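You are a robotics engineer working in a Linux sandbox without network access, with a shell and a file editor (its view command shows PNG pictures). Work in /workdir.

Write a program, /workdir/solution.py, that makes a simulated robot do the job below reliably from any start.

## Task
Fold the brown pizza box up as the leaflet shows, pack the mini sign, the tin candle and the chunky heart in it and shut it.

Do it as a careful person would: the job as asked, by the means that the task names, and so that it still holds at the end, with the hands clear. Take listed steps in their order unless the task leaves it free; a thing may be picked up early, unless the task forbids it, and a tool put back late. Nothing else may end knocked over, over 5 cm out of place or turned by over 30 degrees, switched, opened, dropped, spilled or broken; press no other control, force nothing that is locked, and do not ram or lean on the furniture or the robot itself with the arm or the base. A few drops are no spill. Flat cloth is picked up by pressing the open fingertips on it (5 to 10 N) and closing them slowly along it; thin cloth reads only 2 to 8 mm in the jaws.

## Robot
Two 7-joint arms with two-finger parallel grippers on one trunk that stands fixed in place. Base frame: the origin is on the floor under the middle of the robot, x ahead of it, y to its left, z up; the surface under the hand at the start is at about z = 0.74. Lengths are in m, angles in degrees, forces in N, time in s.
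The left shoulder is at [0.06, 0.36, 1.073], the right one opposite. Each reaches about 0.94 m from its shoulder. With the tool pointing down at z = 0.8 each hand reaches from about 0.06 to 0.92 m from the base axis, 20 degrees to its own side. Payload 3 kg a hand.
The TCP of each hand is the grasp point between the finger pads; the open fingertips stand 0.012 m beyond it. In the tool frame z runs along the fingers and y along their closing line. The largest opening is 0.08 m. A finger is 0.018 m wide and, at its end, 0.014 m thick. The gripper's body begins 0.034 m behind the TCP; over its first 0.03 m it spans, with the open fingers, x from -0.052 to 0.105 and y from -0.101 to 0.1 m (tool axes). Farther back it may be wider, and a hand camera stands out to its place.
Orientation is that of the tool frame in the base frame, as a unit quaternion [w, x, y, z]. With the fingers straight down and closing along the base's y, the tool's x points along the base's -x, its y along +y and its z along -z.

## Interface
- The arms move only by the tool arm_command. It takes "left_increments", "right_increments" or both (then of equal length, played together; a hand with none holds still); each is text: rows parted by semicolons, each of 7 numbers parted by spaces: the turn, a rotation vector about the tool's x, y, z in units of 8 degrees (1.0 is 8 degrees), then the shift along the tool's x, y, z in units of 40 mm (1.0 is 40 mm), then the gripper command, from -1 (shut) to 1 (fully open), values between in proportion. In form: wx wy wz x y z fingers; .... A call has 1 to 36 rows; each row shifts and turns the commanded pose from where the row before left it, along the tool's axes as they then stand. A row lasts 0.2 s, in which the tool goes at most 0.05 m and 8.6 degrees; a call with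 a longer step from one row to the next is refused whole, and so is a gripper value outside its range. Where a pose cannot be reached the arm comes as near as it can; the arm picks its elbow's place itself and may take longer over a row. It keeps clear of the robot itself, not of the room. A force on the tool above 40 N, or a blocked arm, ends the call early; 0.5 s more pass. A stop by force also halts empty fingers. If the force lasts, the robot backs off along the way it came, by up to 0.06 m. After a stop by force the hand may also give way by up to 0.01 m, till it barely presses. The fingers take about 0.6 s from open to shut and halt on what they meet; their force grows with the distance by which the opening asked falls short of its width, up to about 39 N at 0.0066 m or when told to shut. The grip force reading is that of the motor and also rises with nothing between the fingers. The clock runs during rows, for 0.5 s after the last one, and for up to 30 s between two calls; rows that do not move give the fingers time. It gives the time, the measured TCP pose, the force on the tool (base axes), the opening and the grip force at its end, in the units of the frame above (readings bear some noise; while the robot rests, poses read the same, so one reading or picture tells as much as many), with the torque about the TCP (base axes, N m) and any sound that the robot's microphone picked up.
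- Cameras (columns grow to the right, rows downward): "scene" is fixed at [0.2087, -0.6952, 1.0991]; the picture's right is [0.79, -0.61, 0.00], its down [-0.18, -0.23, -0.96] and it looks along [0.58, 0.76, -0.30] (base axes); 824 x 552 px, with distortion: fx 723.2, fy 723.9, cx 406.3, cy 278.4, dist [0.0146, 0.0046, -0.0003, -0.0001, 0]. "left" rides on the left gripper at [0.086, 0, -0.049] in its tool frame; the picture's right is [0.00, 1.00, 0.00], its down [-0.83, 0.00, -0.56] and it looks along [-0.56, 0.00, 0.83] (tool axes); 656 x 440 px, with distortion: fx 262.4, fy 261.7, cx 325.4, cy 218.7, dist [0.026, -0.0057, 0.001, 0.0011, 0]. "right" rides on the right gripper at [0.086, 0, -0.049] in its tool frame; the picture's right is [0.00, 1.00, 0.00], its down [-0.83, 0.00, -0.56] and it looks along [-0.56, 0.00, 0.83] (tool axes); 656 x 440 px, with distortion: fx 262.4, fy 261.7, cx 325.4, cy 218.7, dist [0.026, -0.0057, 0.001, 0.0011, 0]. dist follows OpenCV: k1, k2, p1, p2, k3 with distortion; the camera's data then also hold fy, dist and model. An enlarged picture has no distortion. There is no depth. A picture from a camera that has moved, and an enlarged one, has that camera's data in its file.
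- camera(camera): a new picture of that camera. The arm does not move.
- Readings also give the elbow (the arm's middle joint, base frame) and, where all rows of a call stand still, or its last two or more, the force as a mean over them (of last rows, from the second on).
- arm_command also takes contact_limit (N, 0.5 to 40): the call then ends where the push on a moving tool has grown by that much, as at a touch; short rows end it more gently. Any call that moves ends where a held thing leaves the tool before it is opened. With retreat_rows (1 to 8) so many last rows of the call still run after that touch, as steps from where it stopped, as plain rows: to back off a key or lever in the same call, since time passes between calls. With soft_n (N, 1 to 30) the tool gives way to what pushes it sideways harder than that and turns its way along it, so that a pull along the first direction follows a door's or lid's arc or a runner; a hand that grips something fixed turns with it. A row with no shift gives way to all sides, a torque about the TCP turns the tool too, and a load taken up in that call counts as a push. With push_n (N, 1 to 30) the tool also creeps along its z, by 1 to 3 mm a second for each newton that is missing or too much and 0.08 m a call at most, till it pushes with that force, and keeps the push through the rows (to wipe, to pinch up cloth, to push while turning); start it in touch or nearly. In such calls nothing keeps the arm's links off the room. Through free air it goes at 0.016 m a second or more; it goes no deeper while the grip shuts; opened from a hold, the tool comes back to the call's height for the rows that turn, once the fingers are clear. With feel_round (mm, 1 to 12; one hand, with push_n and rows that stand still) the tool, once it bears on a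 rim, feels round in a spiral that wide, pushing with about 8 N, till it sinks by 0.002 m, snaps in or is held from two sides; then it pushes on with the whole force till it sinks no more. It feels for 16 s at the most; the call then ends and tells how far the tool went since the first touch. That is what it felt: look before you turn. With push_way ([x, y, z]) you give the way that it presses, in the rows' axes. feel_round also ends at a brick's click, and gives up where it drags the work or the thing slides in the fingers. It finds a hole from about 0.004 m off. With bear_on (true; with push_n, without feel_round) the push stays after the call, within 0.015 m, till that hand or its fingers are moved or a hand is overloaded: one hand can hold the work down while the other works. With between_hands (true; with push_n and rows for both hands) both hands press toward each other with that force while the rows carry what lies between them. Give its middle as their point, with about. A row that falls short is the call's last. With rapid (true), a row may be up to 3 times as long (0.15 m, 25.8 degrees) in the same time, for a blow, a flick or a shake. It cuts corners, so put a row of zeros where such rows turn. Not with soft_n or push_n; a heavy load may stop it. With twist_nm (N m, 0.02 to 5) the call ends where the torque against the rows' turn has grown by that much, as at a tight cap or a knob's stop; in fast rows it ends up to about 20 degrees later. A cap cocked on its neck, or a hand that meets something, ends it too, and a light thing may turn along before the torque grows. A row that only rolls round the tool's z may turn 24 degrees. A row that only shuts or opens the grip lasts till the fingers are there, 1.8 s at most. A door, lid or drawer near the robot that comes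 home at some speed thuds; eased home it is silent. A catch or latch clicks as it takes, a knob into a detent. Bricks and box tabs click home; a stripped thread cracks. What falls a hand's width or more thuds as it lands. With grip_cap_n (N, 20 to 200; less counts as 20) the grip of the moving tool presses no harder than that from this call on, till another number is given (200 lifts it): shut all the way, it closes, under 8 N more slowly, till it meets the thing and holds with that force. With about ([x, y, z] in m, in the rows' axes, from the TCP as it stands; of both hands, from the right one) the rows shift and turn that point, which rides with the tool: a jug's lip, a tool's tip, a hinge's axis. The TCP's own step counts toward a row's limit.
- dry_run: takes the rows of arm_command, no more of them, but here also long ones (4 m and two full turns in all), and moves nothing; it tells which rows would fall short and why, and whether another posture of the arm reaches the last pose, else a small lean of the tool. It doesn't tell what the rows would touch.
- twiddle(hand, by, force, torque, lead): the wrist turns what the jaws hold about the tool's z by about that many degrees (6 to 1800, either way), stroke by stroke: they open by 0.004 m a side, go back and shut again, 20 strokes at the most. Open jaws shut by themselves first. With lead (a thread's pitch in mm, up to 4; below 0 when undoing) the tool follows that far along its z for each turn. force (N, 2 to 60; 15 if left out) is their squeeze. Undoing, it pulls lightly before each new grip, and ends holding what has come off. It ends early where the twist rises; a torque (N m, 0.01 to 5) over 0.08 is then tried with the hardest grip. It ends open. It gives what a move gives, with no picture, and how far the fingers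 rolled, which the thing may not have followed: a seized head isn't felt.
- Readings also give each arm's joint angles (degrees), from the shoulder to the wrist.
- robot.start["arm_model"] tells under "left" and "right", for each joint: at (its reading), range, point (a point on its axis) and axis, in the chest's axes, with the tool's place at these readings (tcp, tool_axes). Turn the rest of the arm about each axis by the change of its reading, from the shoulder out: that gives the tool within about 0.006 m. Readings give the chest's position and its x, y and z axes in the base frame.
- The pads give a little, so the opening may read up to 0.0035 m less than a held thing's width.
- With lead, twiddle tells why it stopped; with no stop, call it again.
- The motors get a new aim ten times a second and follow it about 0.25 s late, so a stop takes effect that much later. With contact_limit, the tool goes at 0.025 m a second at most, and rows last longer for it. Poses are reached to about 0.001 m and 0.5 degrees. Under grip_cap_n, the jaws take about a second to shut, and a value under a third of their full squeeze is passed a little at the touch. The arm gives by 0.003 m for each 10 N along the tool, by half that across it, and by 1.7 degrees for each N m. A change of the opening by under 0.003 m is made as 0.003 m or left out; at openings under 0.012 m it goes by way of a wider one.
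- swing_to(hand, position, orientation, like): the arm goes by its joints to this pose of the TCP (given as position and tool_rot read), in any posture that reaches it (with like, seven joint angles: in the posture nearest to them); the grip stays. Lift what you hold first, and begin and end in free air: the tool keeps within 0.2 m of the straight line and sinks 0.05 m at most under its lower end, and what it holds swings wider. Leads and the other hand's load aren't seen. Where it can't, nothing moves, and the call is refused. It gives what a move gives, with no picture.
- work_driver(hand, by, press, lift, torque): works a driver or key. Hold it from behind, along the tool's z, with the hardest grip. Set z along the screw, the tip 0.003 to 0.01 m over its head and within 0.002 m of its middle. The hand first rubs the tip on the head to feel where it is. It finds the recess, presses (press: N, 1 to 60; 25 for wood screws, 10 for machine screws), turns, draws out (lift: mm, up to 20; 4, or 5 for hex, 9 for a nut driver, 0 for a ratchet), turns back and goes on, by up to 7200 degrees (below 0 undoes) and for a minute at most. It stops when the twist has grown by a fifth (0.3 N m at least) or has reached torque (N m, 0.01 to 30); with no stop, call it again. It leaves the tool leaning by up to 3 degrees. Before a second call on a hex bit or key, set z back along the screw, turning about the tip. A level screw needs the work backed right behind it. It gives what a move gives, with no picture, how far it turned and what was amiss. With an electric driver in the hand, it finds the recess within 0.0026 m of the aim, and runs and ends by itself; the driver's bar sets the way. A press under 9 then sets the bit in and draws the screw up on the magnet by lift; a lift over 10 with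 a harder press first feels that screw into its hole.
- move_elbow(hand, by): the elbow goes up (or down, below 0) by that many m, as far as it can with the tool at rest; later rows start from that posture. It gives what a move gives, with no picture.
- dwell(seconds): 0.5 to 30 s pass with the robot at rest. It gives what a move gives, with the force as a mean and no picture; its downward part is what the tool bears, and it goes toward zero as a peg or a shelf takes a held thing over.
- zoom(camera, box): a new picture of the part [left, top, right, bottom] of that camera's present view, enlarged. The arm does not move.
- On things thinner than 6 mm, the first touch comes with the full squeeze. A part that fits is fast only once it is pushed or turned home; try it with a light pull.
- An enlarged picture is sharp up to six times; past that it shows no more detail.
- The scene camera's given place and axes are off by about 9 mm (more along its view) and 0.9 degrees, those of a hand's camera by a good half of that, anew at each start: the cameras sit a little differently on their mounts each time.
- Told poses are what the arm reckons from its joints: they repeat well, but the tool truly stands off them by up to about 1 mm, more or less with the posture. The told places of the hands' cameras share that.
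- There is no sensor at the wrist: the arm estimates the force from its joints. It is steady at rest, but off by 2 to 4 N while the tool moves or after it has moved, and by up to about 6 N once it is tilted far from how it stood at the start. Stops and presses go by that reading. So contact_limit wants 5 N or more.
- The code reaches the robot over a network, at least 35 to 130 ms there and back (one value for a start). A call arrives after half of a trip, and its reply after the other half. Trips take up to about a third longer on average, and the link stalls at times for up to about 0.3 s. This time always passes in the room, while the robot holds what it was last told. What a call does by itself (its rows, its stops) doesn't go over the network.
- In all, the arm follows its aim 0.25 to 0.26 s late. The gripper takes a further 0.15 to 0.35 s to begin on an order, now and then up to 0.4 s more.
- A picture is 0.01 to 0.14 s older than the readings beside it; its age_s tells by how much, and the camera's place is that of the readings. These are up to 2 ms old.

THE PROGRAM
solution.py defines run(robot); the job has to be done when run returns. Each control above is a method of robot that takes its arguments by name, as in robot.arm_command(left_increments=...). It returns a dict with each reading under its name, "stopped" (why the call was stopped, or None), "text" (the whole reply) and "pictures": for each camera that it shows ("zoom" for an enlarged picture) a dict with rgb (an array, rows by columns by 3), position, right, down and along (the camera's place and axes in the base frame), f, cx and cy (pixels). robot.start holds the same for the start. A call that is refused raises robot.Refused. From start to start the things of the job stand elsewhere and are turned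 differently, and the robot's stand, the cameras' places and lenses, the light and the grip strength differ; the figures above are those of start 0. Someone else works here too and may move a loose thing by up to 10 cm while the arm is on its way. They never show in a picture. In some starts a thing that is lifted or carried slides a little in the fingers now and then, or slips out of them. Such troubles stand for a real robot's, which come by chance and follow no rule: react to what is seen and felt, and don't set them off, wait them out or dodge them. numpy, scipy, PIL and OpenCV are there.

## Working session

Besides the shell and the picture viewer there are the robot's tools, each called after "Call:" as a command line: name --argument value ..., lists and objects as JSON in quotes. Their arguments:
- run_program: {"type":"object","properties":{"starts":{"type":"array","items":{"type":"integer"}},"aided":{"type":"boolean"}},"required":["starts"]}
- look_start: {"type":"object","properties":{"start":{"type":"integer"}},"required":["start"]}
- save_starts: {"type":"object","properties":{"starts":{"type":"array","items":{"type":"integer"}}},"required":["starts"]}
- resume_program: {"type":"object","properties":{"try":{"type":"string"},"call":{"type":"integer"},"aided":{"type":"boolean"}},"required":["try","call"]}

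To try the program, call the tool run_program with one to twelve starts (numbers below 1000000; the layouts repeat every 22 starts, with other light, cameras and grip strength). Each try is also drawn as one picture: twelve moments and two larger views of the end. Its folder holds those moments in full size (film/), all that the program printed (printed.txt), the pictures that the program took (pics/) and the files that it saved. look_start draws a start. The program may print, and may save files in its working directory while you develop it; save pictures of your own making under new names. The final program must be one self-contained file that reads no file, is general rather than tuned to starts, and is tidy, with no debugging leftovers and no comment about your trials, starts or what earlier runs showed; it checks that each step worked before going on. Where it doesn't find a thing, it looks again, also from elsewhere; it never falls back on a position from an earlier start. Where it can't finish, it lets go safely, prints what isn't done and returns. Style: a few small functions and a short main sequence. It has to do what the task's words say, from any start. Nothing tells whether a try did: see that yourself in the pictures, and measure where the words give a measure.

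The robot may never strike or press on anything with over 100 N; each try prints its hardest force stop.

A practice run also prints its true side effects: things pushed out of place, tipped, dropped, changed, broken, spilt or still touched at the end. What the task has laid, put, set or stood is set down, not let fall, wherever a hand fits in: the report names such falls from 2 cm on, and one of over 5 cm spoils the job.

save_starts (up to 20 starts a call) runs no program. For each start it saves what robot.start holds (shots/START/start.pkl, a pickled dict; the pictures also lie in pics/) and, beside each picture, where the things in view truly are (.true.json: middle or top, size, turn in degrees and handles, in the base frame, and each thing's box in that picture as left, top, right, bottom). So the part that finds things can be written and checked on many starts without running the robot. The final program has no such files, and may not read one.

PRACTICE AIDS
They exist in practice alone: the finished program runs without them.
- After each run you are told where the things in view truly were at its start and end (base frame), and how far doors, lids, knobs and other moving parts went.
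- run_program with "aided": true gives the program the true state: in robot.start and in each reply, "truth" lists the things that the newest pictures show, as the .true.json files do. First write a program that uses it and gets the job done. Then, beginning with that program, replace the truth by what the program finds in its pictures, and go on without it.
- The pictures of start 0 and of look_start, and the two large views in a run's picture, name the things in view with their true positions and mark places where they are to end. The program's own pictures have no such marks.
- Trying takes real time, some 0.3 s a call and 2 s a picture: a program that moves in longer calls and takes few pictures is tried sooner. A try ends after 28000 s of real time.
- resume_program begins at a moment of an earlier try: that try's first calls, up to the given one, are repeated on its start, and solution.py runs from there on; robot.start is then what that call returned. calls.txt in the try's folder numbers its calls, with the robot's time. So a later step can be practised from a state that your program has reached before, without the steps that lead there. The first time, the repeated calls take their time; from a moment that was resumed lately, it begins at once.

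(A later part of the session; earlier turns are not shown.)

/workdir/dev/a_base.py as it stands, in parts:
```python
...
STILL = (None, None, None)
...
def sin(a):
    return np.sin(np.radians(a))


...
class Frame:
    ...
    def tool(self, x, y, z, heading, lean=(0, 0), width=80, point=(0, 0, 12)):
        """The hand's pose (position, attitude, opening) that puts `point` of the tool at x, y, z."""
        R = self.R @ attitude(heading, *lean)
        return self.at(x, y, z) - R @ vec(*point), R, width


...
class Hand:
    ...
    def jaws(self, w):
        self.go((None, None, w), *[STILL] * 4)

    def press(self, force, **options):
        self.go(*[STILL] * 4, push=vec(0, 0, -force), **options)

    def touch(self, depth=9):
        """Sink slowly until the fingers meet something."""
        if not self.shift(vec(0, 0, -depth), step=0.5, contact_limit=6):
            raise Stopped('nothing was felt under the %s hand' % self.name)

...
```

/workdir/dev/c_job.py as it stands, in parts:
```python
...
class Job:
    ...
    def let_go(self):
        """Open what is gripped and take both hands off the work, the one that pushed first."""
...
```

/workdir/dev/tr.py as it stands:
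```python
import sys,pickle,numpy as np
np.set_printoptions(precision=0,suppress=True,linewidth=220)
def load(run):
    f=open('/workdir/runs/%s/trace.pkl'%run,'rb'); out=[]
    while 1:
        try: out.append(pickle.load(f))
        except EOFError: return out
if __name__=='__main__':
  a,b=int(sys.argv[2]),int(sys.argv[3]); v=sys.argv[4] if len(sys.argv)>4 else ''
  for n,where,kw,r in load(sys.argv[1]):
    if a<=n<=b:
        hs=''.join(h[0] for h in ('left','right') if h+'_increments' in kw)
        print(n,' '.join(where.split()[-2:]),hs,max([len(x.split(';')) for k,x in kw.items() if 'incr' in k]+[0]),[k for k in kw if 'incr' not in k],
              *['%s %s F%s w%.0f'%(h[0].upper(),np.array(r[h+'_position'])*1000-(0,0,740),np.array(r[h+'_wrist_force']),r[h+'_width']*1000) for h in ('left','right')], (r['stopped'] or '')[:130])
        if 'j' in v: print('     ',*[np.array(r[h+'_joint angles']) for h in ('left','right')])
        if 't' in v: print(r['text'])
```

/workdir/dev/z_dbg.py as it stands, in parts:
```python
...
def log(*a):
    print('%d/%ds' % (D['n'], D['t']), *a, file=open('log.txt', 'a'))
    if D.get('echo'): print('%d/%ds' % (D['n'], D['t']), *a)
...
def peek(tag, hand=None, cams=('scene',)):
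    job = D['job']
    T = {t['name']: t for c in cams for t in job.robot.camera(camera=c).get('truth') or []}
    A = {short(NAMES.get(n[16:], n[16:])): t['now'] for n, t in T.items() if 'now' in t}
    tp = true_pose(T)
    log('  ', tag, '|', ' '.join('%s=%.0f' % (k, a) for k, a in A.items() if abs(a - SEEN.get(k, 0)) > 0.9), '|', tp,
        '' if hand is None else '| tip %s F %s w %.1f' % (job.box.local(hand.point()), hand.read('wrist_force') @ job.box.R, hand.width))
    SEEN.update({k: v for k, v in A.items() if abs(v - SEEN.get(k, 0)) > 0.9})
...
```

Call:
run_program --starts '[6,14,12]' --aided true

```text
start 6: the program ran to its end; ended at 529 s after 217 calls; force stops 3, the hardest at 44 N; side effects: none; picture: runs/114_start6/film.png
truly, at the start (base frame, m): brown pizza box middle [0.574, 0.095, 0.741], turned -177.0 degrees; mini sign middle [0.618, -0.327, 0.751], turned -92.0 degrees; brown pizza box inside top [0.574, 0.094, 0.743], turned -177.0 degrees; tin candle middle [0.844, -0.317, 0.756], turned -105.0 degrees; chunky heart middle [0.659, 0.348, 0.75], turned 83.0 degrees; brown pizza box front wall middle [0.567, 0.211, 0.741], turned to -0.0 degrees (shut 90.0, open 0.0); brown pizza box wall top middle [0.566, 0.238, 0.741], turned to -0.0 degrees (shut 90.0, open 0.0); brown pizza box inner wall middle [0.564, 0.265, 0.741], turned to 0.0 degrees (shut 90.0, open 0.0); brown pizza box left front ear middle [0.678, 0.219, 0.741], turned to -0.0 degrees (shut 90.0, open 0.0); brown pizza box left side middle [0.684, 0.102, 0.741], turned to 0.0 degrees (shut 90.0, open 0.0); brown pizza box right front ear middle [0.457, 0.206, 0.741], turned to -0.0 degrees (shut 90.0, open 0.0); brown pizza box right lid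 wing middle [0.486, -0.139, 0.741], turned to 0.0 degrees (shut 90.0, open 0.0); brown pizza box right side middle [0.463, 0.089, 0.741], turned to -0.0 degrees (shut 90.0, open 0.0); brown pizza box lid flap middle [0.593, -0.236, 0.741], turned to 0.0 degrees (shut 90.0, open 0.0); brown pizza box lid middle [0.587, -0.131, 0.741], turned to 0.0 degrees (shut 90.0, open 0.0); brown pizza box back wall middle [0.58, -0.02, 0.741], turned to -0.0 degrees (shut 90.0, open 0.0)
truly, at the end (base frame, m): brown pizza box middle [0.554, 0.097, 0.741], turned 179.0 degrees; mini sign middle [0.666, -0.347, 0.751], turned -93.0 degrees; brown pizza box inside top [0.554, 0.095, 0.743], turned 179.0 degrees; tin candle middle [0.844, -0.317, 0.756], turned -105.0 degrees; chunky heart middle [0.659, 0.348, 0.75], turned 83.0 degrees; brown pizza box inner wall middle [0.556, 0.198, 0.799], turned to 37.6 degrees (shut 90.0, open 0.0); brown pizza box wall top middle [0.556, 0.218, 0.782], turned to 56.2 degrees (shut 90.0, open 0.0); brown pizza box front wall middle [0.556, 0.204, 0.76], turned to 50.7 degrees (shut 90.0, open 0.0); brown pizza box left front ear middle [0.614, 0.186, 0.767], turned to 84.8 degrees (shut 90.0, open 0.0); brown pizza box right front ear middle [0.497, 0.189, 0.767], turned to 84.8 degrees (shut 90.0, open 0.0); brown pizza box lid flap middle [0.546, -0.235, 0.742], turned to 0.1 degrees (shut 90.0, open 0.0); brown pizza box lid middle [0.548, -0.129, 0.742], turned to -0.0 degrees (shut 90.0, open 0.0); brown pizza box left lid wing middle [0.649, -0.135, 0.742], turned to 0.2 degrees (shut 90.0, open 0.0); brown pizza box right lid wing middle [0.447, -0.13, 0.741], turned to -0.0 degrees (shut 90.0, open 0.0); brown pizza box left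 side middle [0.641, 0.095, 0.766], turned to 86.9 degrees (shut 90.0, open 0.0); brown pizza box right side middle [0.466, 0.099, 0.766], turned to 87.0 degrees (shut 90.0, open 0.0)
truly, parts that move: brown pizza box front wall turns from 90 (shut) to 0 (open) degrees: -0 at the start, -0 to 90.8 on the way, 50.7 at the end; brown pizza box wall top turns from 90 (shut) to 0 (open) degrees: -0 at the start, -0 to 97.4 on the way, 56.2 at the end; brown pizza box inner wall turns from 90 (shut) to 0 (open) degrees: 0 at the start, 0 to 111.6 on the way, 37.6 at the end; brown pizza box left front ear turns from 90 (shut) to 0 (open) degrees: -0 at the start, -77 to 99.1 on the way, 84.8 at the end; brown pizza box left side turns from 90 (shut) to 0 (open) degrees: 0 at the start, 0 to 160.5 on the way, 86.9 at the end; brown pizza box right front ear turns from 90 (shut) to 0 (open) degrees: -0 at the start, -76.1 to 101 on the way, 84.8 at the end; brown pizza box right lid wing turns from 90 (shut) to 0 (open) degrees: 0 at the start, 0 to 0.3 on the way, -0 at the end; brown pizza box right side turns from 90 (shut) to 0 (open) degrees: -0 at the start, -0.2 to 160.3 on the way, 87 at the end
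Not done: fold the tray, fold the lid and the back wall, pack the items, shut the lid ("roll front" did not work).

start 14: the program ran to its end; ended at 467 s after 185 calls; force stops 2, the hardest at 46 N; side effects: none; picture: runs/114_start14/film.png
truly, at the start (base frame, m): brown pizza box middle [0.695, 0.056, 0.741], turned 176.0 degrees; mini sign middle [0.638, -0.411, 0.751], turned 47.0 degrees; brown pizza box inside top [0.695, 0.055, 0.743], turned 176.0 degrees; tin candle middle [0.736, -0.363, 0.756], turned -15.0 degrees; chunky heart middle [0.904, 0.314, 0.75], turned 3.0 degrees; brown pizza box right front ear middle [0.593, 0.181, 0.741], turned to -0.0 degrees (shut 90.0, open 0.0); brown pizza box right side middle [0.585, 0.064, 0.741], turned to 0.0 degrees (shut 90.0, open 0.0); brown pizza box wall top middle [0.705, 0.199, 0.741], turned to -0.0 degrees (shut 90.0, open 0.0); brown pizza box front wall middle [0.703, 0.172, 0.741], turned to -0.0 degrees (shut 90.0, open 0.0); brown pizza box inner wall middle [0.707, 0.226, 0.741], turned to 0.0 degrees (shut 90.0, open 0.0); brown pizza box lid flap middle [0.671, -0.275, 0.741], turned to 0.0 degrees (shut 90.0, open 0.0); brown pizza box right lid wing middle [0.578, -0.165, 0.741], turned to 0.0 degrees (shut 90.0, open 0.0); brown pizza box lid middle [0.679, -0.169, 0.741], turned to 0.0 degrees (shut 90.0, open 0.0); brown pizza box right back ear middle [0.577, -0.051, 0.741], turned to 0.0 degrees (shut 90.0, open 0.0); brown pizza box left front ear middle [0.814, 0.166, 0.741], turned to -0.0 degrees (shut 90.0, open 0.0); brown pizza box left lid wing middle [0.779, -0.18, 0.741], turned to 0.0 degrees (shut 90.0, open 0.0)
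truly, at the end (base frame, m): brown pizza box middle [0.655, 0.068, 0.741], turned -178.0 degrees; mini sign middle [0.638, -0.411, 0.751], turned 47.0 degrees; brown pizza box inside top [0.655, 0.066, 0.743], turned -178.0 degrees; tin candle middle [0.736, -0.363, 0.756], turned -15.0 degrees; chunky heart middle [0.904, 0.314, 0.75], turned 3.0 degrees; brown pizza box inner wall middle [0.652, 0.168, 0.798], turned to 40.8 degrees (shut 90.0, open 0.0); brown pizza box wall top middle [0.651, 0.189, 0.782], turned to 55.7 degrees (shut 90.0, open 0.0); brown pizza box front wall middle [0.652, 0.175, 0.76], turned to 51.0 degrees (shut 90.0, open 0.0); brown pizza box left front ear middle [0.711, 0.161, 0.767], turned to 84.7 degrees (shut 90.0, open 0.0); brown pizza box right front ear middle [0.593, 0.157, 0.767], turned to 84.5 degrees (shut 90.0, open 0.0); brown pizza box lid flap middle [0.666, -0.264, 0.742], turned to 0.3 degrees (shut 90.0, open 0.0); brown pizza box lid middle [0.663, -0.158, 0.741], turned to 0.0 degrees (shut 90.0, open 0.0); brown pizza box left lid wing middle [0.763, -0.158, 0.742], turned to 0.2 degrees (shut 90.0, open 0.0); brown pizza box right lid wing middle [0.562, -0.165, 0.742], turned to 0.2 degrees (shut 90.0, open 0.0); brown pizza box left side middle [0.743, 0.071, 0.766], turned to 86.8 degrees (shut 90.0, open 0.0); brown pizza box right side middle [0.567, 0.065, 0.766], turned to 86.6 degrees (shut 90.0, open 0.0)
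truly, parts that move: brown pizza box right front ear turns from 90 (shut) to 0 (open) degrees: -0 at the start, -74.8 to 107.9 on the way, 84.5 at the end; brown pizza box right side turns from 90 (shut) to 0 (open) degrees: 0 at the start, 0 to 159.9 on the way, 86.6 at the end; brown pizza box wall top turns from 90 (shut) to 0 (open) degrees: -0 at the start, -0 to 97.8 on the way, 55.7 at the end; brown pizza box front wall turns from 90 (shut) to 0 (open) degrees: -0 at the start, -0 to 90.8 on the way, 51 at the end; brown pizza box inner wall turns from 90 (shut) to 0 (open) degrees: 0 at the start, 0 to 86.7 on the way, 40.8 at the end; brown pizza box lid flap turns from 90 (shut) to 0 (open) degrees: 0 at the start, 0 to 0.3 on the way, 0.3 at the end; brown pizza box right lid wing turns from 90 (shut) to 0 (open) degrees: 0 at the start, 0 to 0.3 on the way, 0.2 at the end; brown pizza box lid turns from 90 (shut) to 0 (open) degrees: 0 at the start, -0.4 to 3.9 on the way, 0 at the end
Not done: fold the tray, fold the lid and the back wall, pack the items, shut the lid ("roll front" did not work).

start 12: the program ran to its end; ended at 509 s after 229 calls; force stops 0; side effects: none; picture: runs/114_start12/film.png
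truly, at the start (base frame, m): brown pizza box middle [0.659, -0.011, 0.741], turned -162.0 degrees; mini sign middle [0.594, -0.384, 0.751], turned 166.0 degrees; brown pizza box inside top [0.659, -0.013, 0.743], turned -162.0 degrees; tin candle middle [0.584, -0.283, 0.756], turned 114.0 degrees; chunky heart middle [0.773, 0.315, 0.75], turned 115.0 degrees; brown pizza box wall top middle [0.615, 0.125, 0.741], turned to -0.0 degrees (shut 90.0, open 0.0); brown pizza box front wall middle [0.623, 0.099, 0.741], turned to -0.0 degrees (shut 90.0, open 0.0); brown pizza box inner wall middle [0.607, 0.151, 0.741], turned to 0.0 degrees (shut 90.0, open 0.0); brown pizza box right front ear middle [0.518, 0.067, 0.741], turned to -0.0 degrees (shut 90.0, open 0.0); brown pizza box right lid wing middle [0.632, -0.261, 0.741], turned to 0.0 degrees (shut 90.0, open 0.0); brown pizza box left front ear middle [0.728, 0.134, 0.741], turned to -0.0 degrees (shut 90.0, open 0.0); brown pizza box right back ear middle [0.588, -0.155, 0.741], turned to 0.0 degrees (shut 90.0, open 0.0); brown pizza box right side middle [0.553, -0.045, 0.741], turned to 0.0 degrees (shut 90.0, open 0.0); brown pizza box left side middle [0.764, 0.022, 0.741], turned to 0.0 degrees (shut 90.0, open 0.0); brown pizza box lid middle [0.727, -0.227, 0.741], turned to 0.0 degrees (shut 90.0, open 0.0); brown pizza box lid flap middle [0.759, -0.328, 0.741], turned to 0.0 degrees (shut 90.0, open 0.0)
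truly, at the end (base frame, m): brown pizza box middle [0.602, 0.044, 0.742], turned -177.0 degrees; mini sign middle [0.594, -0.384, 0.751], turned 166.0 degrees; brown pizza box inside top [0.602, 0.042, 0.743], turned -177.0 degrees; tin candle middle [0.738, -0.404, 0.756], turned 114.0 degrees; chunky heart middle [0.784, 0.33, 0.75], turned 115.0 degrees; brown pizza box inner wall middle [0.596, 0.157, 0.792], turned to 56.0 degrees (shut 90.0, open 0.0); brown pizza box wall top middle [0.595, 0.174, 0.773], turned to 45.7 degrees (shut 90.0, open 0.0); brown pizza box left front ear middle [0.66, 0.143, 0.77], turned to 73.9 degrees (shut 90.0, open 0.0); brown pizza box front wall middle [0.596, 0.155, 0.756], turned to 36.0 degrees (shut 90.0, open 0.0); brown pizza box right front ear middle [0.535, 0.136, 0.769], turned to 74.7 degrees (shut 90.0, open 0.0); brown pizza box lid middle [0.613, -0.182, 0.742], turned to 0.2 degrees (shut 90.0, open 0.0); brown pizza box lid flap middle [0.619, -0.288, 0.742], turned to 0.2 degrees (shut 90.0, open 0.0); brown pizza box left lid wing middle [0.714, -0.18, 0.742], turned to 0.2 degrees (shut 90.0, open 0.0); brown pizza box right lid wing middle [0.513, -0.191, 0.742], turned to 0.2 degrees (shut 90.0, open 0.0); brown pizza box back wall middle [0.608, -0.072, 0.742], turned to -0.3 degrees (shut 90.0, open 0.0); brown pizza box left back ear middle [0.714, -0.06, 0.763], turned to -37.4 degrees (shut 90.0, open 0.0)
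truly, parts that move: brown pizza box wall top turns from 90 (shut) to 0 (open) degrees: -0 at the start, -0 to 98.2 on the way, 45.7 at the end; brown pizza box front wall turns from 90 (shut) to 0 (open) degrees: -0 at the start, -0 to 90.8 on the way, 36 at the end; brown pizza box inner wall turns from 90 (shut) to 0 (open) degrees: 0 at the start, 0 to 101.5 on the way, 56 at the end; brown pizza box right front ear turns from 90 (shut) to 0 (open) degrees: -0 at the start, -75.5 to 96.5 on the way, 74.7 at the end; brown pizza box right lid wing turns from 90 (shut) to 0 (open) degrees: 0 at the start, 0 to 0.3 on the way, 0.2 at the end; brown pizza box left front ear turns from 90 (shut) to 0 (open) degrees: -0 at the start, -76.3 to 95.9 on the way, 73.9 at the end; brown pizza box right back ear turns from 90 (shut) to 0 (open) degrees: 0 at the start, -75.5 to 0.1 on the way, -37 at the end; brown pizza box right side turns from 90 (shut) to 0 (open) degrees: 0 at the start, 0 to 160.1 on the way, 81.5 at the end
Not done: fold the tray, fold the lid and the back wall, pack the items, shut the lid ("press tabs" did not work).
```

```bash
cd /workdir; for s in 6 14 12; do echo == $s; sed -n '/crease_front/,$p' runs/114_start$s/log.txt | grep -v bite | cut -c1-190; done
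```

```text
== 6
106/226s crease_front
132/286s  look [543.3 106.7   1.9] err [ 0.5  0.5 -0.6] wt=14(19) FW=13(8) iw=-3(1)
132/286s roll_front
145/331s    stopped in row 6 (left hand): the held thing left the tool; 
159/352s  look [534.1 114.5  -3.5] err [ 0.9  0.6 -0.3] fs=88(87) ns=76(87) ffe=70(85) nfe=64(85) FW=52(50) wt=36(51) iw=75(59)
159/352s square_up
170/379s  look [551.4 114.3  -1.6] err [ 0.9  0.2 -0.4] 
170/379s roll_front
181/422s   STOP the ears are in the way of the inner wall 
187/432s  look [552.2 112.8  -1.6] err [ 0.6  0.5 -0.6] fs=88(87) ns=57(87) ffe=90(85) nfe=60(85) FW=50(51) wt=20(56) iw=77(38)
187/432s roll_front
195/464s   STOP stopped in row 29 (left hand): the force on the tool passed its limit at 41 N (the readings are from after the stop); the commanded pose is now the me 
201/475s  look [553.2 104.8  -1.7] err [ 0.6  0.7 -0.5] fs=88(87) ns=52(87) ffe=90(85) nfe=89(85) FW=50(51) wt=18(56) iw=78(38)
201/475s roll_front
209/514s   STOP stopped in row 34 (left hand): the force on the tool passed its limit at 41 N (the readings are from after the stop); the commanded pose is now the me 
215/524s  look [553.9  97.5  -1.8] err [ 0.2  0.4 -0.5] fs=87(87) ns=53(87) ffe=90(85) nfe=88(85) FW=50(51) wt=17(56) iw=79(38)
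== 14
83/188s crease_front
109/246s  look [649.2  99.2   1.4] err [-1.  -1.2  0.3] wt=9(25) FW=15(5) iw=-5(1)
109/246s roll_front
124/295s   STOP the inner wall is stuck 
130/303s  look [648.2  89.7   1.7] err [-1.6 -1.4  0.4] fs=88(87) ns=75(87) ffe=65(85) nfe=57(84) FW=49(51) wt=2(56) iw=92(37)
130/303s roll_front
139/343s   STOP the ears are in the way of the inner wall 
145/352s  look [651.1  79.    2. ] err [-1.3 -1.6  0.4] fs=84(83) ns=78(86) ffe=90(82) nfe=90(84) FW=50(51) wt=1(56) iw=93(37)
145/352s roll_front
161/405s   STOP the inner wall is stuck 
167/413s  look [652.3  68.1   2.4] err [-1.4 -1.8  0.5] fs=87(87) ns=79(86) ffe=90(85) nfe=90(84) FW=49(51) wt=51(56) iw=51(46)
167/413s roll_front
177/453s   STOP the ears are in the way of the inner wall 
183/463s  look [653.6  66.1   2.4] err [-1.7 -1.8  0.4] fs=88(87) ns=83(87) ffe=90(85) nfe=90(84) FW=50(51) wt=48(56) iw=48(41)
== 12
128/286s crease_front
154/346s  look [596.7 100.2   2. ] err [-0.7 -0.4  0.4] wt=14(24) FW=11(5) iw=-4(1)
154/346s roll_front
169/395s   STOP the inner wall is stuck 
175/405s  look [596.  100.4   2.3] err [-1.1 12.7  0.1] fs=88(87) ns=74(87) ffe=90(85) nfe=88(85) FW=64(51) wt=96(56) iw=89(46)
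175/405s press_tabs
181/420s   STOP the inner wall is stuck 
187/428s  look [595.9  95.7   2.4] err [-2.1 22.1  0.5] fs=85() ns=80() ffe=83(81) nfe=90(81) FW=65(39) wt=42(44) iw=88(56)
187/428s press_tabs
193/443s   STOP the inner wall is stuck 
199/451s  look [598.2  87.    2.5] err [-1.8 22.3  0.6] fs=84() ns=80() ffe=82(79) nfe=90(79) FW=65(39) wt=37(44) iw=89(54)
199/451s press_tabs
204/464s   STOP the inner wall is stuck 
210/473s   fit failed
210/473s   fit failed
213/477s   fit failed
213/477s   fit failed
216/483s  look [598.2  74.9   3. ] err [-2.8 18.6  0.5] fs=81() ns=85() ffe=90(77) nfe=83(77) FW=57(38) wt=79(44) iw=87(56)
216/483s press_tabs
221/495s   STOP the inner wall is stuck 
227/504s  look [600.1  68.6   3.1] err [-1.9 25.  -0. ] fs=81() ns=65() ffe=90(74) nfe=85(75) FW=64(36) wt=62(46) iw=88(56)
```

```bash
cd /workdir; python dev/tr.py 114_start6 134 200 | cut -c1-200 | grep -v "stand_back\|views"; echo; python dev/tr.py 114_start14 112 128 | cut -c1-200; echo; python dev/tr.py 114_start12 158 171 | cut -c1-200
```

```text
135 enter:253 _g:1408 r 16 [] L [660. 431. 271.] F[1. 0. 0.] w80 R [546.  37.  16.] F[-1.  2.  1.] w80 
136 shift:236 _g:1408 r 18 ['contact_limit'] L [660. 431. 271.] F[1. 0. 0.] w80 R [546.  37.  16.] F[-2.  1.  2.] w80 stopped in row 9 (right hand): the force on the tool changed by as much as was ask
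137 hold:892 _g:1408 r 4 ['bear_on', 'push_n', 'push_way'] L [660. 431. 271.] F[ 1.  0. -0.] w80 R [546.  37.  15.] F[-4. -3. 28.] w80 
138 enter:253 _g:1408 l 18 [] L [535. 321.  18.] F[ 1. -0. -1.] w0 R [546.  37.  15.] F[-4. -2. 28.] w80 
139 roll_front:1049 _g:1408 l 26 [] L [538. 253.  76.] F[2. 5. 0.] w26 R [546.  37.  15.] F[-3. -2. 28.] w80 
140 roll_front:1053 _g:1408 l 36 [] L [540. 201.  62.] F[3. 0. 3.] w40 R [546.  37.  15.] F[-1.  1. 26.] w80 
141 roll_front:1053 _g:1408 l 34 [] L [540. 192.  56.] F[-2.  1. 13.] w28 R [546.  37.  15.] F[-1. -0. 27.] w80 
142 roll_front:1054 _g:1408 l 7 ['contact_limit'] L [541. 190.  34.] F[ 1. -1.  6.] w29 R [546.  37.  15.] F[-1.  0. 27.] w80 
143 leave:257 _g:1408 r 4 [] L [541. 190.  33.] F[ 1. -1.  5.] w29 R [544.  35.  77.] F[-1.  0.  0.] w80 
144 shift:236 _g:1408 r 4 [] L [540. 190.  33.] F[-0. -1.  4.] w29 R [ 543. -114.  122.] F[-0.  2.  0.] w80 
145 roll_front:1058 _g:1408 l 6 [] L [541. 186.  28.] F[1. 2. 0.] w28 R [ 544. -114.  122.] F[-0.  1. -1.] w80 stopped in row 6 (left hand): the held thing left the tool; the commanded pose is now the
146 roll_front:1058 _g:1408 l 1 [] L [540. 186.  29.] F[ 1.  2. -1.] w28 R [ 544. -114.  122.] F[-0.  1. -1.] w80 
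147 lock_front:1065 _g:1408 l 4 [] L [540. 186.  29.] F[1. 2. 1.] w22 R [ 544. -114.  122.] F[-0.  1. -1.] w80 
148 lock_front:1065 _g:1408 l 4 [] L [541. 185.  30.] F[1. 1. 2.] w18 R [ 544. -114.  122.] F[ 0.  1. -1.] w80 
149 lock_front:1065 _g:1408 l 4 [] L [541. 186.  30.] F[0. 2. 2.] w9 R [ 544. -114.  122.] F[ 0.  1. -1.] w80 
150 jaws:239 _g:1408 l 5 [] L [541. 186.  30.] F[ 1.  1. -2.] w30 R [ 544. -114.  122.] F[ 0.  1. -1.] w80 
151 shift:236 _g:1408 l 2 [] L [540. 186.  88.] F[ 1.  0. -2.] w30 R [ 544. -114.  122.] F[0. 0. 0.] w80 
152 enter:253 _g:1408 l 16 [] L [540. 192.  68.] F[ 1. -0.  4.] w80 R [ 544. -115.  122.] F[ 0.  1. -1.] w80 
153 shift:236 _g:1408 l 18 ['contact_limit'] L [540. 192.  67.] F[ 1. -0.  0.] w80 R [ 544. -114.  122.] F[ 0.  1. -1.] w80 stopped in row 7 (left hand): the force on the tool changed by as much as wa
154 hold:892 _g:1408 l 4 ['bear_on', 'push_n', 'push_way'] L [540. 190.  64.] F[-0. -2. 27.] w80 R [ 543. -115.  123.] F[ 0.  1. -1.] w80 
155 leave:257 _g:1408 l 4 [] L [538. 193. 115.] F[ 2.  0. -1.] w80 R [ 544. -114.  122.] F[-0.  1. -1.] w80 
156 leave:257 _g:1408 r 2 [] L [538. 193. 115.] F[ 2.  0. -1.] w80 R [ 544. -114.  130.] F[-0.  1. -1.] w80 
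163 enter:253 _g:1408 l 17 [] L [448. 294.  21.] F[ 1.  0. -0.] w0 R [ 659. -371.  272.] F[-0.  2.  1.] w80 
164 enter:253 _g:1408 r 18 [] L [448. 294.  21.] F[ 1.  0. -1.] w0 R [ 383. -117.   21.] F[-1.  2. -2.] w0 
165 align:1251 square_up:1231 lr 14 [] L [452. 289.  32.] F[ 0. -0. -2.] w0 R [ 411. -127.   33.] F[0. 1. 0.] w0 
166 leave:257 _g:1408 l 5 [] L [451. 289. 130.] F[ 2. -0. -2.] w0 R [ 411. -127.   33.] F[ 1.  1. -0.] w0 
167 leave:257 _g:1408 r 5 [] L [452. 289. 130.] F[ 1. -0. -1.] w0 R [ 412. -126.  131.] F[-1.  1. -2.] w0 
174 enter:253 _g:1408 r 16 [] L [660. 430. 272.] F[ 0. -1. -1.] w80 R [550.  44.  17.] F[0. 1. 1.] w80 
175 shift:236 _g:1408 r 18 ['contact_limit'] L [661. 430. 272.] F[ 0. -1. -1.] w80 R [551.  45.  15.] F[-0.  2. -0.] w80 stopped in row 11 (right hand): the force on the tool changed by as much as was
176 hold:892 _g:1408 r 4 ['bear_on', 'push_n', 'push_way'] L [660. 430. 273.] F[ 0. -1. -1.] w80 R [551.  45.  15.] F[-5. -3. 29.] w80 
177 enter:253 _g:1408 l 18 [] L [557. 328.  18.] F[ 1. -1. -0.] w0 R [551.  45.  15.] F[-4. -3. 28.] w80 
178 roll_front:1049 _g:1408 l 26 [] L [555. 259.  75.] F[ 1.  1. -1.] w27 R [551.  45.  15.] F[-3. -0. 27.] w80 
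179 roll_front:1053 _g:1408 l 36 [] L [555. 211.  64.] F[-2.  4.  8.] w40 R [551.  45.  15.] F[-3. -0. 27.] w80 
180 roll_front:1053 _g:1408 l 34 [] L [557. 204.  66.] F[-4. 10. 33.] w28 R [551.  45.  15.] F[-2. -1. 28.] w80 
181 roll_front:1054 _g:1408 l 7 ['contact_limit'] L [558. 205.  67.] F[-1.  2.  4.] w28 R [553.  45.  16.] F[-0. -1.  3.] w80 stopped in row 2 (left hand): the force on the tool passed its limit at 44
182 jaws:239 _g:1408 l 5 [] L [558. 206.  68.] F[-1. -1.  1.] w48 R [553.  45.  15.] F[-2. -1.  4.] w80 
183 leave:257 _g:1408 l 4 [] L [557. 204. 128.] F[ 0. -1. -1.] w48 R [553.  45.  15.] F[-1. -1.  3.] w80 
184 leave:257 _g:1408 r 6 [] L [557. 204. 128.] F[ 1. -1. -1.] w48 R [552.  44. 129.] F[ 0.  1. -1.] w80 
190 enter:253 _g:1408 r 16 [] L [661. 430. 272.] F[ 1.  0. -0.] w80 R [550.  42.  18.] F[-1.  1. -0.] w80 
191 shift:236 _g:1408 r 18 ['contact_limit'] L [661. 430. 272.] F[ 0. -0. -0.] w80 R [550.  41.  15.] F[0. 1. 0.] w80 stopped in row 12 (right hand): the force on the tool changed by as much as was as
192 hold:892 _g:1408 r 4 ['bear_on', 'push_n', 'push_way'] L [660. 430. 273.] F[ 0. -0. -0.] w80 R [551.  41.  15.] F[-4. -4. 29.] w80 
193 enter:253 _g:1408 l 18 [] L [558. 328.  18.] F[ 1.  0. -1.] w0 R [551.  42.  15.] F[-4. -4. 29.] w80 
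194 roll_front:1049 _g:1408 l 26 [] L [556. 258.  74.] F[ 1.  1. -1.] w27 R [551.  42.  15.] F[-3. -3. 28.] w80 
195 roll_front:1053 _g:1408 l 36 [] L [556. 202.  67.] F[1. 2. 3.] w28 R [552.  42.  15.] F[1. 1. 2.] w80 stopped in row 29 (left hand): the force on the tool passed its limit at 41 N (the readings ar
196 jaws:239 _g:1408 l 5 [] L [556. 202.  68.] F[ 2. -1. -1.] w48 R [552.  42.  15.] F[-1.  1.  4.] w80 
197 leave:257 _g:1408 l 4 [] L [555. 201. 128.] F[ 0. -1. -3.] w48 R [552.  42.  15.] F[-1.  1.  4.] w80 
198 leave:257 _g:1408 r 6 [] L [555. 200. 128.] F[ 0. -1. -3.] w48 R [552.  42. 129.] F[ 0.  2. -1.] w80 

112 shift:236 _g:1408 r 18 ['contact_limit'] L [661. 429. 272.] F[ 0. -0.  1.] w80 R [651.  28.  16.] F[ 1. -1.  3.] w80 stopped in row 9 (right hand): the force on the tool changed by as much as was 
113 hold:892 _g:1408 r 4 ['bear_on', 'push_n', 'push_way'] L [660. 429. 273.] F[ 1. -1.  1.] w80 R [651.  28.  15.] F[-3. -5. 28.] w80 
114 enter:253 _g:1408 l 18 [] L [644. 314.  18.] F[-0. -0.  1.] w0 R [651.  28.  15.] F[-2. -5. 28.] w80 
115 roll_front:1049 _g:1408 l 26 [] L [645. 246.  75.] F[-0.  4.  1.] w27 R [652.  28.  15.] F[-2. -5. 28.] w80 
116 roll_front:1053 _g:1408 l 36 [] L [647. 195.  62.] F[0. 1. 6.] w40 R [652.  28.  15.] F[-0. -4. 29.] w80 
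117 roll_front:1053 _g:1408 l 34 [] L [647. 186.  58.] F[-4.  4. 15.] w28 R [652.  28.  15.] F[ 0. -4. 28.] w80 
118 roll_front:1054 _g:1408 l 7 ['contact_limit'] L [648. 184.  35.] F[2. 2. 8.] w29 R [652.  28.  15.] F[ 0. -4. 29.] w80 
119 leave:257 _g:1408 r 4 [] L [648. 184.  33.] F[1. 3. 6.] w29 R [649.  27.  76.] F[ 1. -1. -0.] w80 
120 shift:236 _g:1408 r 4 [] L [648. 184.  33.] F[0. 0. 6.] w29 R [ 650. -123.  121.] F[ 1. -1.  1.] w80 
121 roll_front:1058 _g:1408 l 6 [] L [648. 179.  28.] F[0. 1. 5.] w29 R [ 650. -123.  120.] F[ 1. -1.  1.] w80 
122 lock_front:1065 _g:1408 l 4 [] L [648. 180.  28.] F[-0.  2.  6.] w22 R [ 650. -123.  120.] F[ 1. -1.  1.] w80 
123 lock_front:1065 _g:1408 l 4 [] L [648. 179.  29.] F[1. 1. 4.] w20 R [ 650. -123.  120.] F[ 1. -1.  1.] w80 
124 lock_front:1065 _g:1408 l 4 [] L [648. 180.  29.] F[1. 1. 4.] w20 R [ 650. -123.  120.] F[ 1. -1.  1.] w80 
125 jaws:239 _g:1408 l 5 [] L [648. 180.  28.] F[1. 0. 2.] w40 R [ 650. -123.  120.] F[ 1. -1.  1.] w80 
126 leave:257 _g:1408 l 6 [] L [648. 180. 130.] F[0. 0. 0.] w40 R [ 650. -123.  120.] F[ 1. -1.  1.] w80 
127 leave:257 _g:1408 r 2 [] L [647. 180. 129.] F[ 0.  0. -0.] w40 R [ 650. -123.  129.] F[ 0. -1. -2.] w80 
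128 _fresh:1391 views:603 lr 15 [] L [656. 250. 242.] F[-1. -1.  1.] w80 R [ 667. -201.  242.] F[ 1. -1.  1.] w80 

158 hold:892 _g:1408 r 4 ['bear_on', 'push_n', 'push_way'] L [660. 430. 271.] F[0. 0. 1.] w80 R [600.  31.  15.] F[-4. -3. 28.] w80 
159 enter:253 _g:1408 l 18 [] L [589. 314.  19.] F[-2.  1. -1.] w0 R [600.  31.  15.] F[-4. -3. 28.] w80 
160 roll_front:1049 _g:1408 l 26 [] L [591. 246.  75.] F[-2.  4. -1.] w27 R [600.  31.  15.] F[-3. -2. 27.] w80 
161 roll_front:1053 _g:1408 l 36 [] L [593. 195.  62.] F[-1.  1.  3.] w41 R [600.  31.  15.] F[-1. -2. 28.] w80 
162 roll_front:1053 _g:1408 l 34 [] L [594. 185.  56.] F[-4.  3.  9.] w28 R [600.  31.  15.] F[-0. -1. 28.] w80 
163 roll_front:1054 _g:1408 l 7 ['contact_limit'] L [594. 184.  36.] F[-1.  2.  8.] w28 R [600.  31.  15.] F[-1. -1. 28.] w80 
164 leave:257 _g:1408 r 4 [] L [594. 184.  35.] F[-1.  2.  6.] w28 R [597.  29.  76.] F[1. 2. 1.] w80 
165 shift:236 _g:1408 r 4 [] L [594. 184.  34.] F[-2.  2.  6.] w28 R [ 597. -121.  122.] F[-0.  1.  0.] w80 
166 roll_front:1058 _g:1408 l 6 [] L [594. 180.  29.] F[-1.  2.  4.] w28 R [ 598. -121.  122.] F[-0.  1. -0.] w80 
167 lock_front:1065 _g:1408 l 4 [] L [594. 180.  29.] F[-1.  2.  5.] w22 R [ 598. -121.  122.] F[-0.  1. -0.] w80 
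168 lock_front:1065 _g:1408 l 4 [] L [594. 180.  30.] F[0. 1. 3.] w18 R [ 598. -121.  122.] F[-0.  1.  0.] w80 
169 lock_front:1065 _g:1408 l 4 [] L [594. 180.  30.] F[-1.  2.  6.] w18 R [ 597. -121.  122.] F[-0.  1.  0.] w80 
170 jaws:239 _g:1408 l 5 [] L [594. 179.  31.] F[-0.  0.  1.] w38 R [ 598. -121.  122.] F[-0.  0. -0.] w80 
171 leave:257 _g:1408 l 6 [] L [594. 179. 130.] F[-1.  1.  0.] w38 R [ 598. -121.  122.] F[-0. -0. -0.] w80 
```

```bash
cd /workdir; cat > /tmp/lock.py <<'E'
def go(job):
    left, right, box = job.left, job.right, job.box
    def astride(y, z, width=28, lean=18):
        return box.tool(0, y, z, 180, (0, lean), width, (0, max(width, 9) / 2, 12))
    peek('start', left)
    left.go(astride(93, 8, 26, 0), step=3)
    peek('low', left)
    for width in (20, 13, 0):
        left.go((None, None, width), STILL, STILL, STILL)
        peek('w %d' % width, left)
    left.jaws(12.5)
    peek('loose', left)
    try: left.touch(7)
    except Stopped: pass
    peek('touch', left)
    left.press(20)
    peek('pressed', left)
    log(left.reply['text'][-600:])
    job.let_go()
    peek('end', left)
E
sh dev/build res 114_start14 109 < /tmp/lock.py
```

```text
(no output)
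```

Call:
resume_program --try "114_start14" --call 121 --aided true

```text
start 14: the program ran to its end; ended at 309 s after 21 calls; force stops 0; side effects: shipper front is still touched; shipper inner is still touched; picture: runs/115_start14/film.png
truly, at the start (base frame, m): brown pizza box middle [0.695, 0.056, 0.741], turned 176.0 degrees; mini sign middle [0.638, -0.411, 0.751], turned 47.0 degrees; brown pizza box inside top [0.695, 0.055, 0.743], turned 176.0 degrees; tin candle middle [0.736, -0.363, 0.756], turned -15.0 degrees; chunky heart middle [0.904, 0.314, 0.75], turned 3.0 degrees; brown pizza box right front ear middle [0.593, 0.181, 0.741], turned to -0.0 degrees (shut 90.0, open 0.0); brown pizza box right side middle [0.585, 0.064, 0.741], turned to 0.0 degrees (shut 90.0, open 0.0); brown pizza box wall top middle [0.705, 0.199, 0.741], turned to -0.0 degrees (shut 90.0, open 0.0); brown pizza box front wall middle [0.703, 0.172, 0.741], turned to -0.0 degrees (shut 90.0, open 0.0); brown pizza box inner wall middle [0.707, 0.226, 0.741], turned to 0.0 degrees (shut 90.0, open 0.0); brown pizza box lid flap middle [0.671, -0.275, 0.741], turned to 0.0 degrees (shut 90.0, open 0.0); brown pizza box right lid wing middle [0.578, -0.165, 0.741], turned to 0.0 degrees (shut 90.0, open 0.0); brown pizza box lid middle [0.679, -0.169, 0.741], turned to 0.0 degrees (shut 90.0, open 0.0); brown pizza box right back ear middle [0.577, -0.051, 0.741], turned to 0.0 degrees (shut 90.0, open 0.0); brown pizza box left front ear middle [0.814, 0.166, 0.741], turned to -0.0 degrees (shut 90.0, open 0.0); brown pizza box left lid wing middle [0.779, -0.18, 0.741], turned to 0.0 degrees (shut 90.0, open 0.0)
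truly, at the end (base frame, m): brown pizza box middle [0.649, 0.104, 0.83], turned -179.0 degrees; mini sign middle [0.638, -0.411, 0.751], turned 47.0 degrees; brown pizza box inside top [0.649, 0.102, 0.831], turned -179.0 degrees; tin candle middle [0.736, -0.363, 0.756], turned -15.0 degrees; chunky heart middle [0.904, 0.314, 0.75], turned 3.0 degrees; brown pizza box inner wall middle [0.647, 0.173, 0.871], turned to 76.3 degrees (shut 90.0, open 0.0); brown pizza box front wall middle [0.647, 0.193, 0.865], turned to 86.2 degrees (shut 90.0, open 0.0); brown pizza box wall top middle [0.647, 0.188, 0.89], turned to 69.0 degrees (shut 90.0, open 0.0); brown pizza box left front ear middle [0.704, 0.19, 0.865], turned to 89.4 degrees (shut 90.0, open 0.0); brown pizza box right front ear middle [0.589, 0.187, 0.865], turned to 89.3 degrees (shut 90.0, open 0.0); brown pizza box lid middle [0.654, -0.12, 0.795], turned to -0.8 degrees (shut 90.0, open 0.0); brown pizza box left side middle [0.735, 0.103, 0.853], turned to 89.4 degrees (shut 90.0, open 0.0); brown pizza box right side middle [0.562, 0.099, 0.854], turned to 89.3 degrees (shut 90.0, open 0.0); brown pizza box right lid wing middle [0.553, -0.125, 0.795], turned to 0.2 degrees (shut 90.0, open 0.0); brown pizza box back wall middle [0.651, -0.011, 0.814], turned to -1.8 degrees (shut 90.0, open 0.0); brown pizza box left lid wing middle [0.754, -0.12, 0.795], turned to 0.2 degrees (shut 90.0, open 0.0)
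truly, parts that move: brown pizza box right front ear turns from 90 (shut) to 0 (open) degrees: -0 at the start, -74.8 to 98 on the way, 89.3 at the end; brown pizza box right side turns from 90 (shut) to 0 (open) degrees: 0 at the start, 0 to 159.9 on the way, 89.3 at the end; brown pizza box wall top turns from 90 (shut) to 0 (open) degrees: -0 at the start, -0 to 97.8 on the way, 69 at the end; brown pizza box front wall turns from 90 (shut) to 0 (open) degrees: -0 at the start, -0 to 90.8 on the way, 86.2 at the end; brown pizza box inner wall turns from 90 (shut) to 0 (open) degrees: 0 at the start, 0 to 102.8 on the way, 76.3 at the end; brown pizza box lid flap turns from 90 (shut) to 0 (open) degrees: 0 at the start, 0 to 0.1 on the way, 0.1 at the end; brown pizza box right lid wing turns from 90 (shut) to 0 (open) degrees: 0 at the start, 0 to 0.3 on the way, 0.2 at the end; brown pizza box lid turns from 90 (shut) to 0 (open) degrees: 0 at the start, -0.8 to 0.1 on the way, -0.8 at the end
110/0s    start | iw=52 FW=90 wt=98 nfe=90 ffe=90 ns=90 fs=90 | [650.2 100.6   1.1] | tip [ 1.1 80.3 16.5] F [0.2 0.9 5. ] w 28.6
111/292s    stopped in row 3 (left hand): the held thing left the tool; 
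113/292s    low | iw=59 | [650.2  99.2   1.3] | tip [ 1.1 80.3 11.9] F [-2.3  1.1 10.7] w 25.3
115/294s    w 20 | iw=67 FW=89 wt=93 | [650.4  97.8   1.1] | tip [ 1.3 80.3 11.8] F [-0.8  2.8 10.1] w 22.9
117/296s    w 13 | iw=76 wt=86 | [650.8  96.8   1.3] | tip [ 1.3 80.1 11.9] F [-0.7  2.3  9. ] w 21.0
119/298s    w 0 | iw=85 FW=90 wt=80 | [650.8  96.6   1.1] | tip [ 1.2 80.6 11.9] F [-0.   3.8 10.9] w 19.0
121/300s    loose | iw=100 wt=73 | [650.6  93.8   1.5] | tip [ 1.1 80.3 12.4] F [-0.  -0.9  3.7] w 14.2
123/301s    touch | iw=101 | [650.6  93.2   1.5] | tip [ 0.9 80.5 12.7] F [ 0.2 -0.2  1.8] w 13.9
125/302s    pressed | iw=103 wt=71 | [650.4  93.    1.4] | tip [ 2. 80.  7.] F [-2.   3.7 13.9] w 14.1
125/302s [-10.8, 45.4, 27.6, 108.5, -35.5, 34.4, 41.0]
left_elbow: [0.339, 0.374, 1.243]
right_position: [0.6494, -0.1231, 0.8604]
right_tool_rot: [0.001, 0.714, -0.7, 0.001]
right_wrist_force: [1.2, -1.2, 0.9]
right_mean force: [1.24, -1.24, 0.92]
right_torque: [0.1, 0.02, -0.05]
right_width: 0.0798
right_finger_force: 0.1
right_joint angles: [-25.5, 47.5, 53.8, 104.9, -47.8, 53.7, -40.9]
right_elbow: [0.3281, -0.4142, 1.2511]
left joints allow a turn about the tool's z of: [260.0, -130.0]
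chest position: [-0.0004, -0.0001, 1.0731]
chest axes: [[1.0, 0.0, 0.0004], [0.0, 1.0, 0.0], [-0.0004, 0.0, 1.0]]
130/309s    end | iw=76 FW=86 wt=69 ns=89 bw=-2 | [648.8 104.    1.3] | tip [  0.3  78.9 106.8] F [ 1.2 -0.7 -2.1] w 35.2
```

```bash
cd /workdir; cat > /tmp/lock.py <<'E'
def go(job):
    left, right, box = job.left, job.right, job.box
    def pinch(lean, width, z=15):
        return box.tool(0, 80, z + 10 * sin(lean), 180, (0, lean), width)
    peek('start', left)
    left.go(pinch(-3, 28), STILL)
    left.jaws(0)
    peek('shut', left)
    for i in range(4):
        left.go(pinch(8, 0), STILL, STILL, swing=3)
        peek('rolled', left)
        left.go(pinch(0, 0), STILL, STILL, swing=3)
        peek('back', left)
        if left.width < 11.5: break
    left.jaws(left.width + 3.5)
    peek('loose', left)
    left.go(pinch(0, left.w, 10), step=3)
    try: left.touch(7)
    except Stopped: pass
    peek('touch', left)
    left.press(20)
    peek('pressed', left)
    left.jaws(80)
    job.let_go()
    peek('end', left)
E
sh dev/build res 114_start14 109 < /tmp/lock.py
```

```text
(no output)
```

Call:
resume_program --try "114_start14" --call 121 --aided true

```text
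start 14: the program ran to its end; ended at 312 s after 20 calls; force stops 0; side effects: none; picture: runs/116_start14/film.png
truly, at the start (base frame, m): brown pizza box middle [0.695, 0.056, 0.741], turned 176.0 degrees; mini sign middle [0.638, -0.411, 0.751], turned 47.0 degrees; brown pizza box inside top [0.695, 0.055, 0.743], turned 176.0 degrees; tin candle middle [0.736, -0.363, 0.756], turned -15.0 degrees; chunky heart middle [0.904, 0.314, 0.75], turned 3.0 degrees; brown pizza box right front ear middle [0.593, 0.181, 0.741], turned to -0.0 degrees (shut 90.0, open 0.0); brown pizza box right side middle [0.585, 0.064, 0.741], turned to 0.0 degrees (shut 90.0, open 0.0); brown pizza box wall top middle [0.705, 0.199, 0.741], turned to -0.0 degrees (shut 90.0, open 0.0); brown pizza box front wall middle [0.703, 0.172, 0.741], turned to -0.0 degrees (shut 90.0, open 0.0); brown pizza box inner wall middle [0.707, 0.226, 0.741], turned to 0.0 degrees (shut 90.0, open 0.0); brown pizza box lid flap middle [0.671, -0.275, 0.741], turned to 0.0 degrees (shut 90.0, open 0.0); brown pizza box right lid wing middle [0.578, -0.165, 0.741], turned to 0.0 degrees (shut 90.0, open 0.0); brown pizza box lid middle [0.679, -0.169, 0.741], turned to 0.0 degrees (shut 90.0, open 0.0); brown pizza box right back ear middle [0.577, -0.051, 0.741], turned to 0.0 degrees (shut 90.0, open 0.0); brown pizza box left front ear middle [0.814, 0.166, 0.741], turned to -0.0 degrees (shut 90.0, open 0.0); brown pizza box left lid wing middle [0.779, -0.18, 0.741], turned to 0.0 degrees (shut 90.0, open 0.0)
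truly, at the end (base frame, m): brown pizza box middle [0.65, 0.092, 0.741], turned -178.0 degrees; mini sign middle [0.638, -0.411, 0.751], turned 47.0 degrees; brown pizza box inside top [0.651, 0.09, 0.743], turned -178.0 degrees; tin candle middle [0.736, -0.363, 0.756], turned -15.0 degrees; chunky heart middle [0.904, 0.314, 0.75], turned 3.0 degrees; brown pizza box wall top middle [0.648, 0.18, 0.791], turned to 69.9 degrees (shut 90.0, open 0.0); brown pizza box inner wall middle [0.648, 0.176, 0.768], turned to 108.2 degrees (shut 90.0, open 0.0); brown pizza box front wall middle [0.648, 0.184, 0.766], turned to 89.7 degrees (shut 90.0, open 0.0); brown pizza box right front ear middle [0.591, 0.179, 0.766], turned to 89.6 degrees (shut 90.0, open 0.0); brown pizza box left front ear middle [0.706, 0.182, 0.766], turned to 89.6 degrees (shut 90.0, open 0.0); brown pizza box lid middle [0.657, -0.134, 0.741], turned to -0.0 degrees (shut 90.0, open 0.0); brown pizza box right side middle [0.564, 0.09, 0.766], turned to 89.3 degrees (shut 90.0, open 0.0); brown pizza box left side middle [0.737, 0.094, 0.766], turned to 89.5 degrees (shut 90.0, open 0.0); brown pizza box right lid wing middle [0.556, -0.14, 0.742], turned to 0.2 degrees (shut 90.0, open 0.0); brown pizza box back wall middle [0.654, -0.024, 0.741], turned to 0.0 degrees (shut 90.0, open 0.0); brown pizza box left lid wing middle [0.757, -0.135, 0.742], turned to 0.2 degrees (shut 90.0, open 0.0)
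truly, parts that move: brown pizza box right front ear turns from 90 (shut) to 0 (open) degrees: -0 at the start, -0 to 90 on the way, 89.6 at the end; brown pizza box right side turns from 90 (shut) to 0 (open) degrees: 0 at the start, 0 to 90.2 on the way, 89.3 at the end; brown pizza box wall top turns from 90 (shut) to 0 (open) degrees: -0 at the start, -0 to 97.8 on the way, 69.9 at the end; brown pizza box front wall turns from 90 (shut) to 0 (open) degrees: -0 at the start, -0 to 90.5 on the way, 89.7 at the end; brown pizza box inner wall turns from 90 (shut) to 0 (open) degrees: 0 at the start, 0 to 109.6 on the way, 108.2 at the end; brown pizza box lid flap turns from 90 (shut) to 0 (open) degrees: 0 at the start, 0 to 0.1 on the way, 0.1 at the end; brown pizza box right lid wing turns from 90 (shut) to 0 (open) degrees: 0 at the start, 0 to 0.2 on the way, 0.2 at the end; brown pizza box lid turns from 90 (shut) to 0 (open) degrees: 0 at the start, -1 to 0.1 on the way, -0 at the end
110/0s    start | iw=52 FW=90 wt=98 nfe=90 ns=90 fs=90 nbe=-36 | [650.2 100.6   1.1] | tip [ 1.1 80.3 16.5] F [0.2 0.9 5. ] w 28.6
113/293s    shut | iw=85 wt=79 | [650.4  96.    1.4] | tip [ 0.  80.6 15.8] F [-0.8  2.5  5.8] w 18.9
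115/295s    rolled | iw=105 wt=70 lid=-1 bw=-2 fbe=-37 | [649.8  92.6   1.8] | tip [-1.1 80.8 16.2] F [-0.7 -0.4 -0.4] w 11.5
117/297s    back | iw=110 lid=0 bw=-0 | [650.4  91.4   1.6] | tip [ 0.1 80.6 15.7] F [-0.3  1.5  5.8] w 9.1
119/299s    loose | iw=109 | [650.4  92.    1.4] | tip [ 0.1 80.8 15.7] F [1.4 0.2 1.6] w 12.2
122/303s    touch |  | [650.4  92.    1.4] | tip [-0.  80.5  7.1] F [0.6 0.8 2. ] w 12.2
124/304s    pressed |  | [650.4  92.    1.4] | tip [ 0.8 80.4  6.8] F [-6.5  3.6 20.8] w 12.2
129/311s    end | ns=89 | [650.4  91.8   1.5] | tip [ -0.9  80.6 108.9] F [1.6 1.  0. ] w 79.5
```

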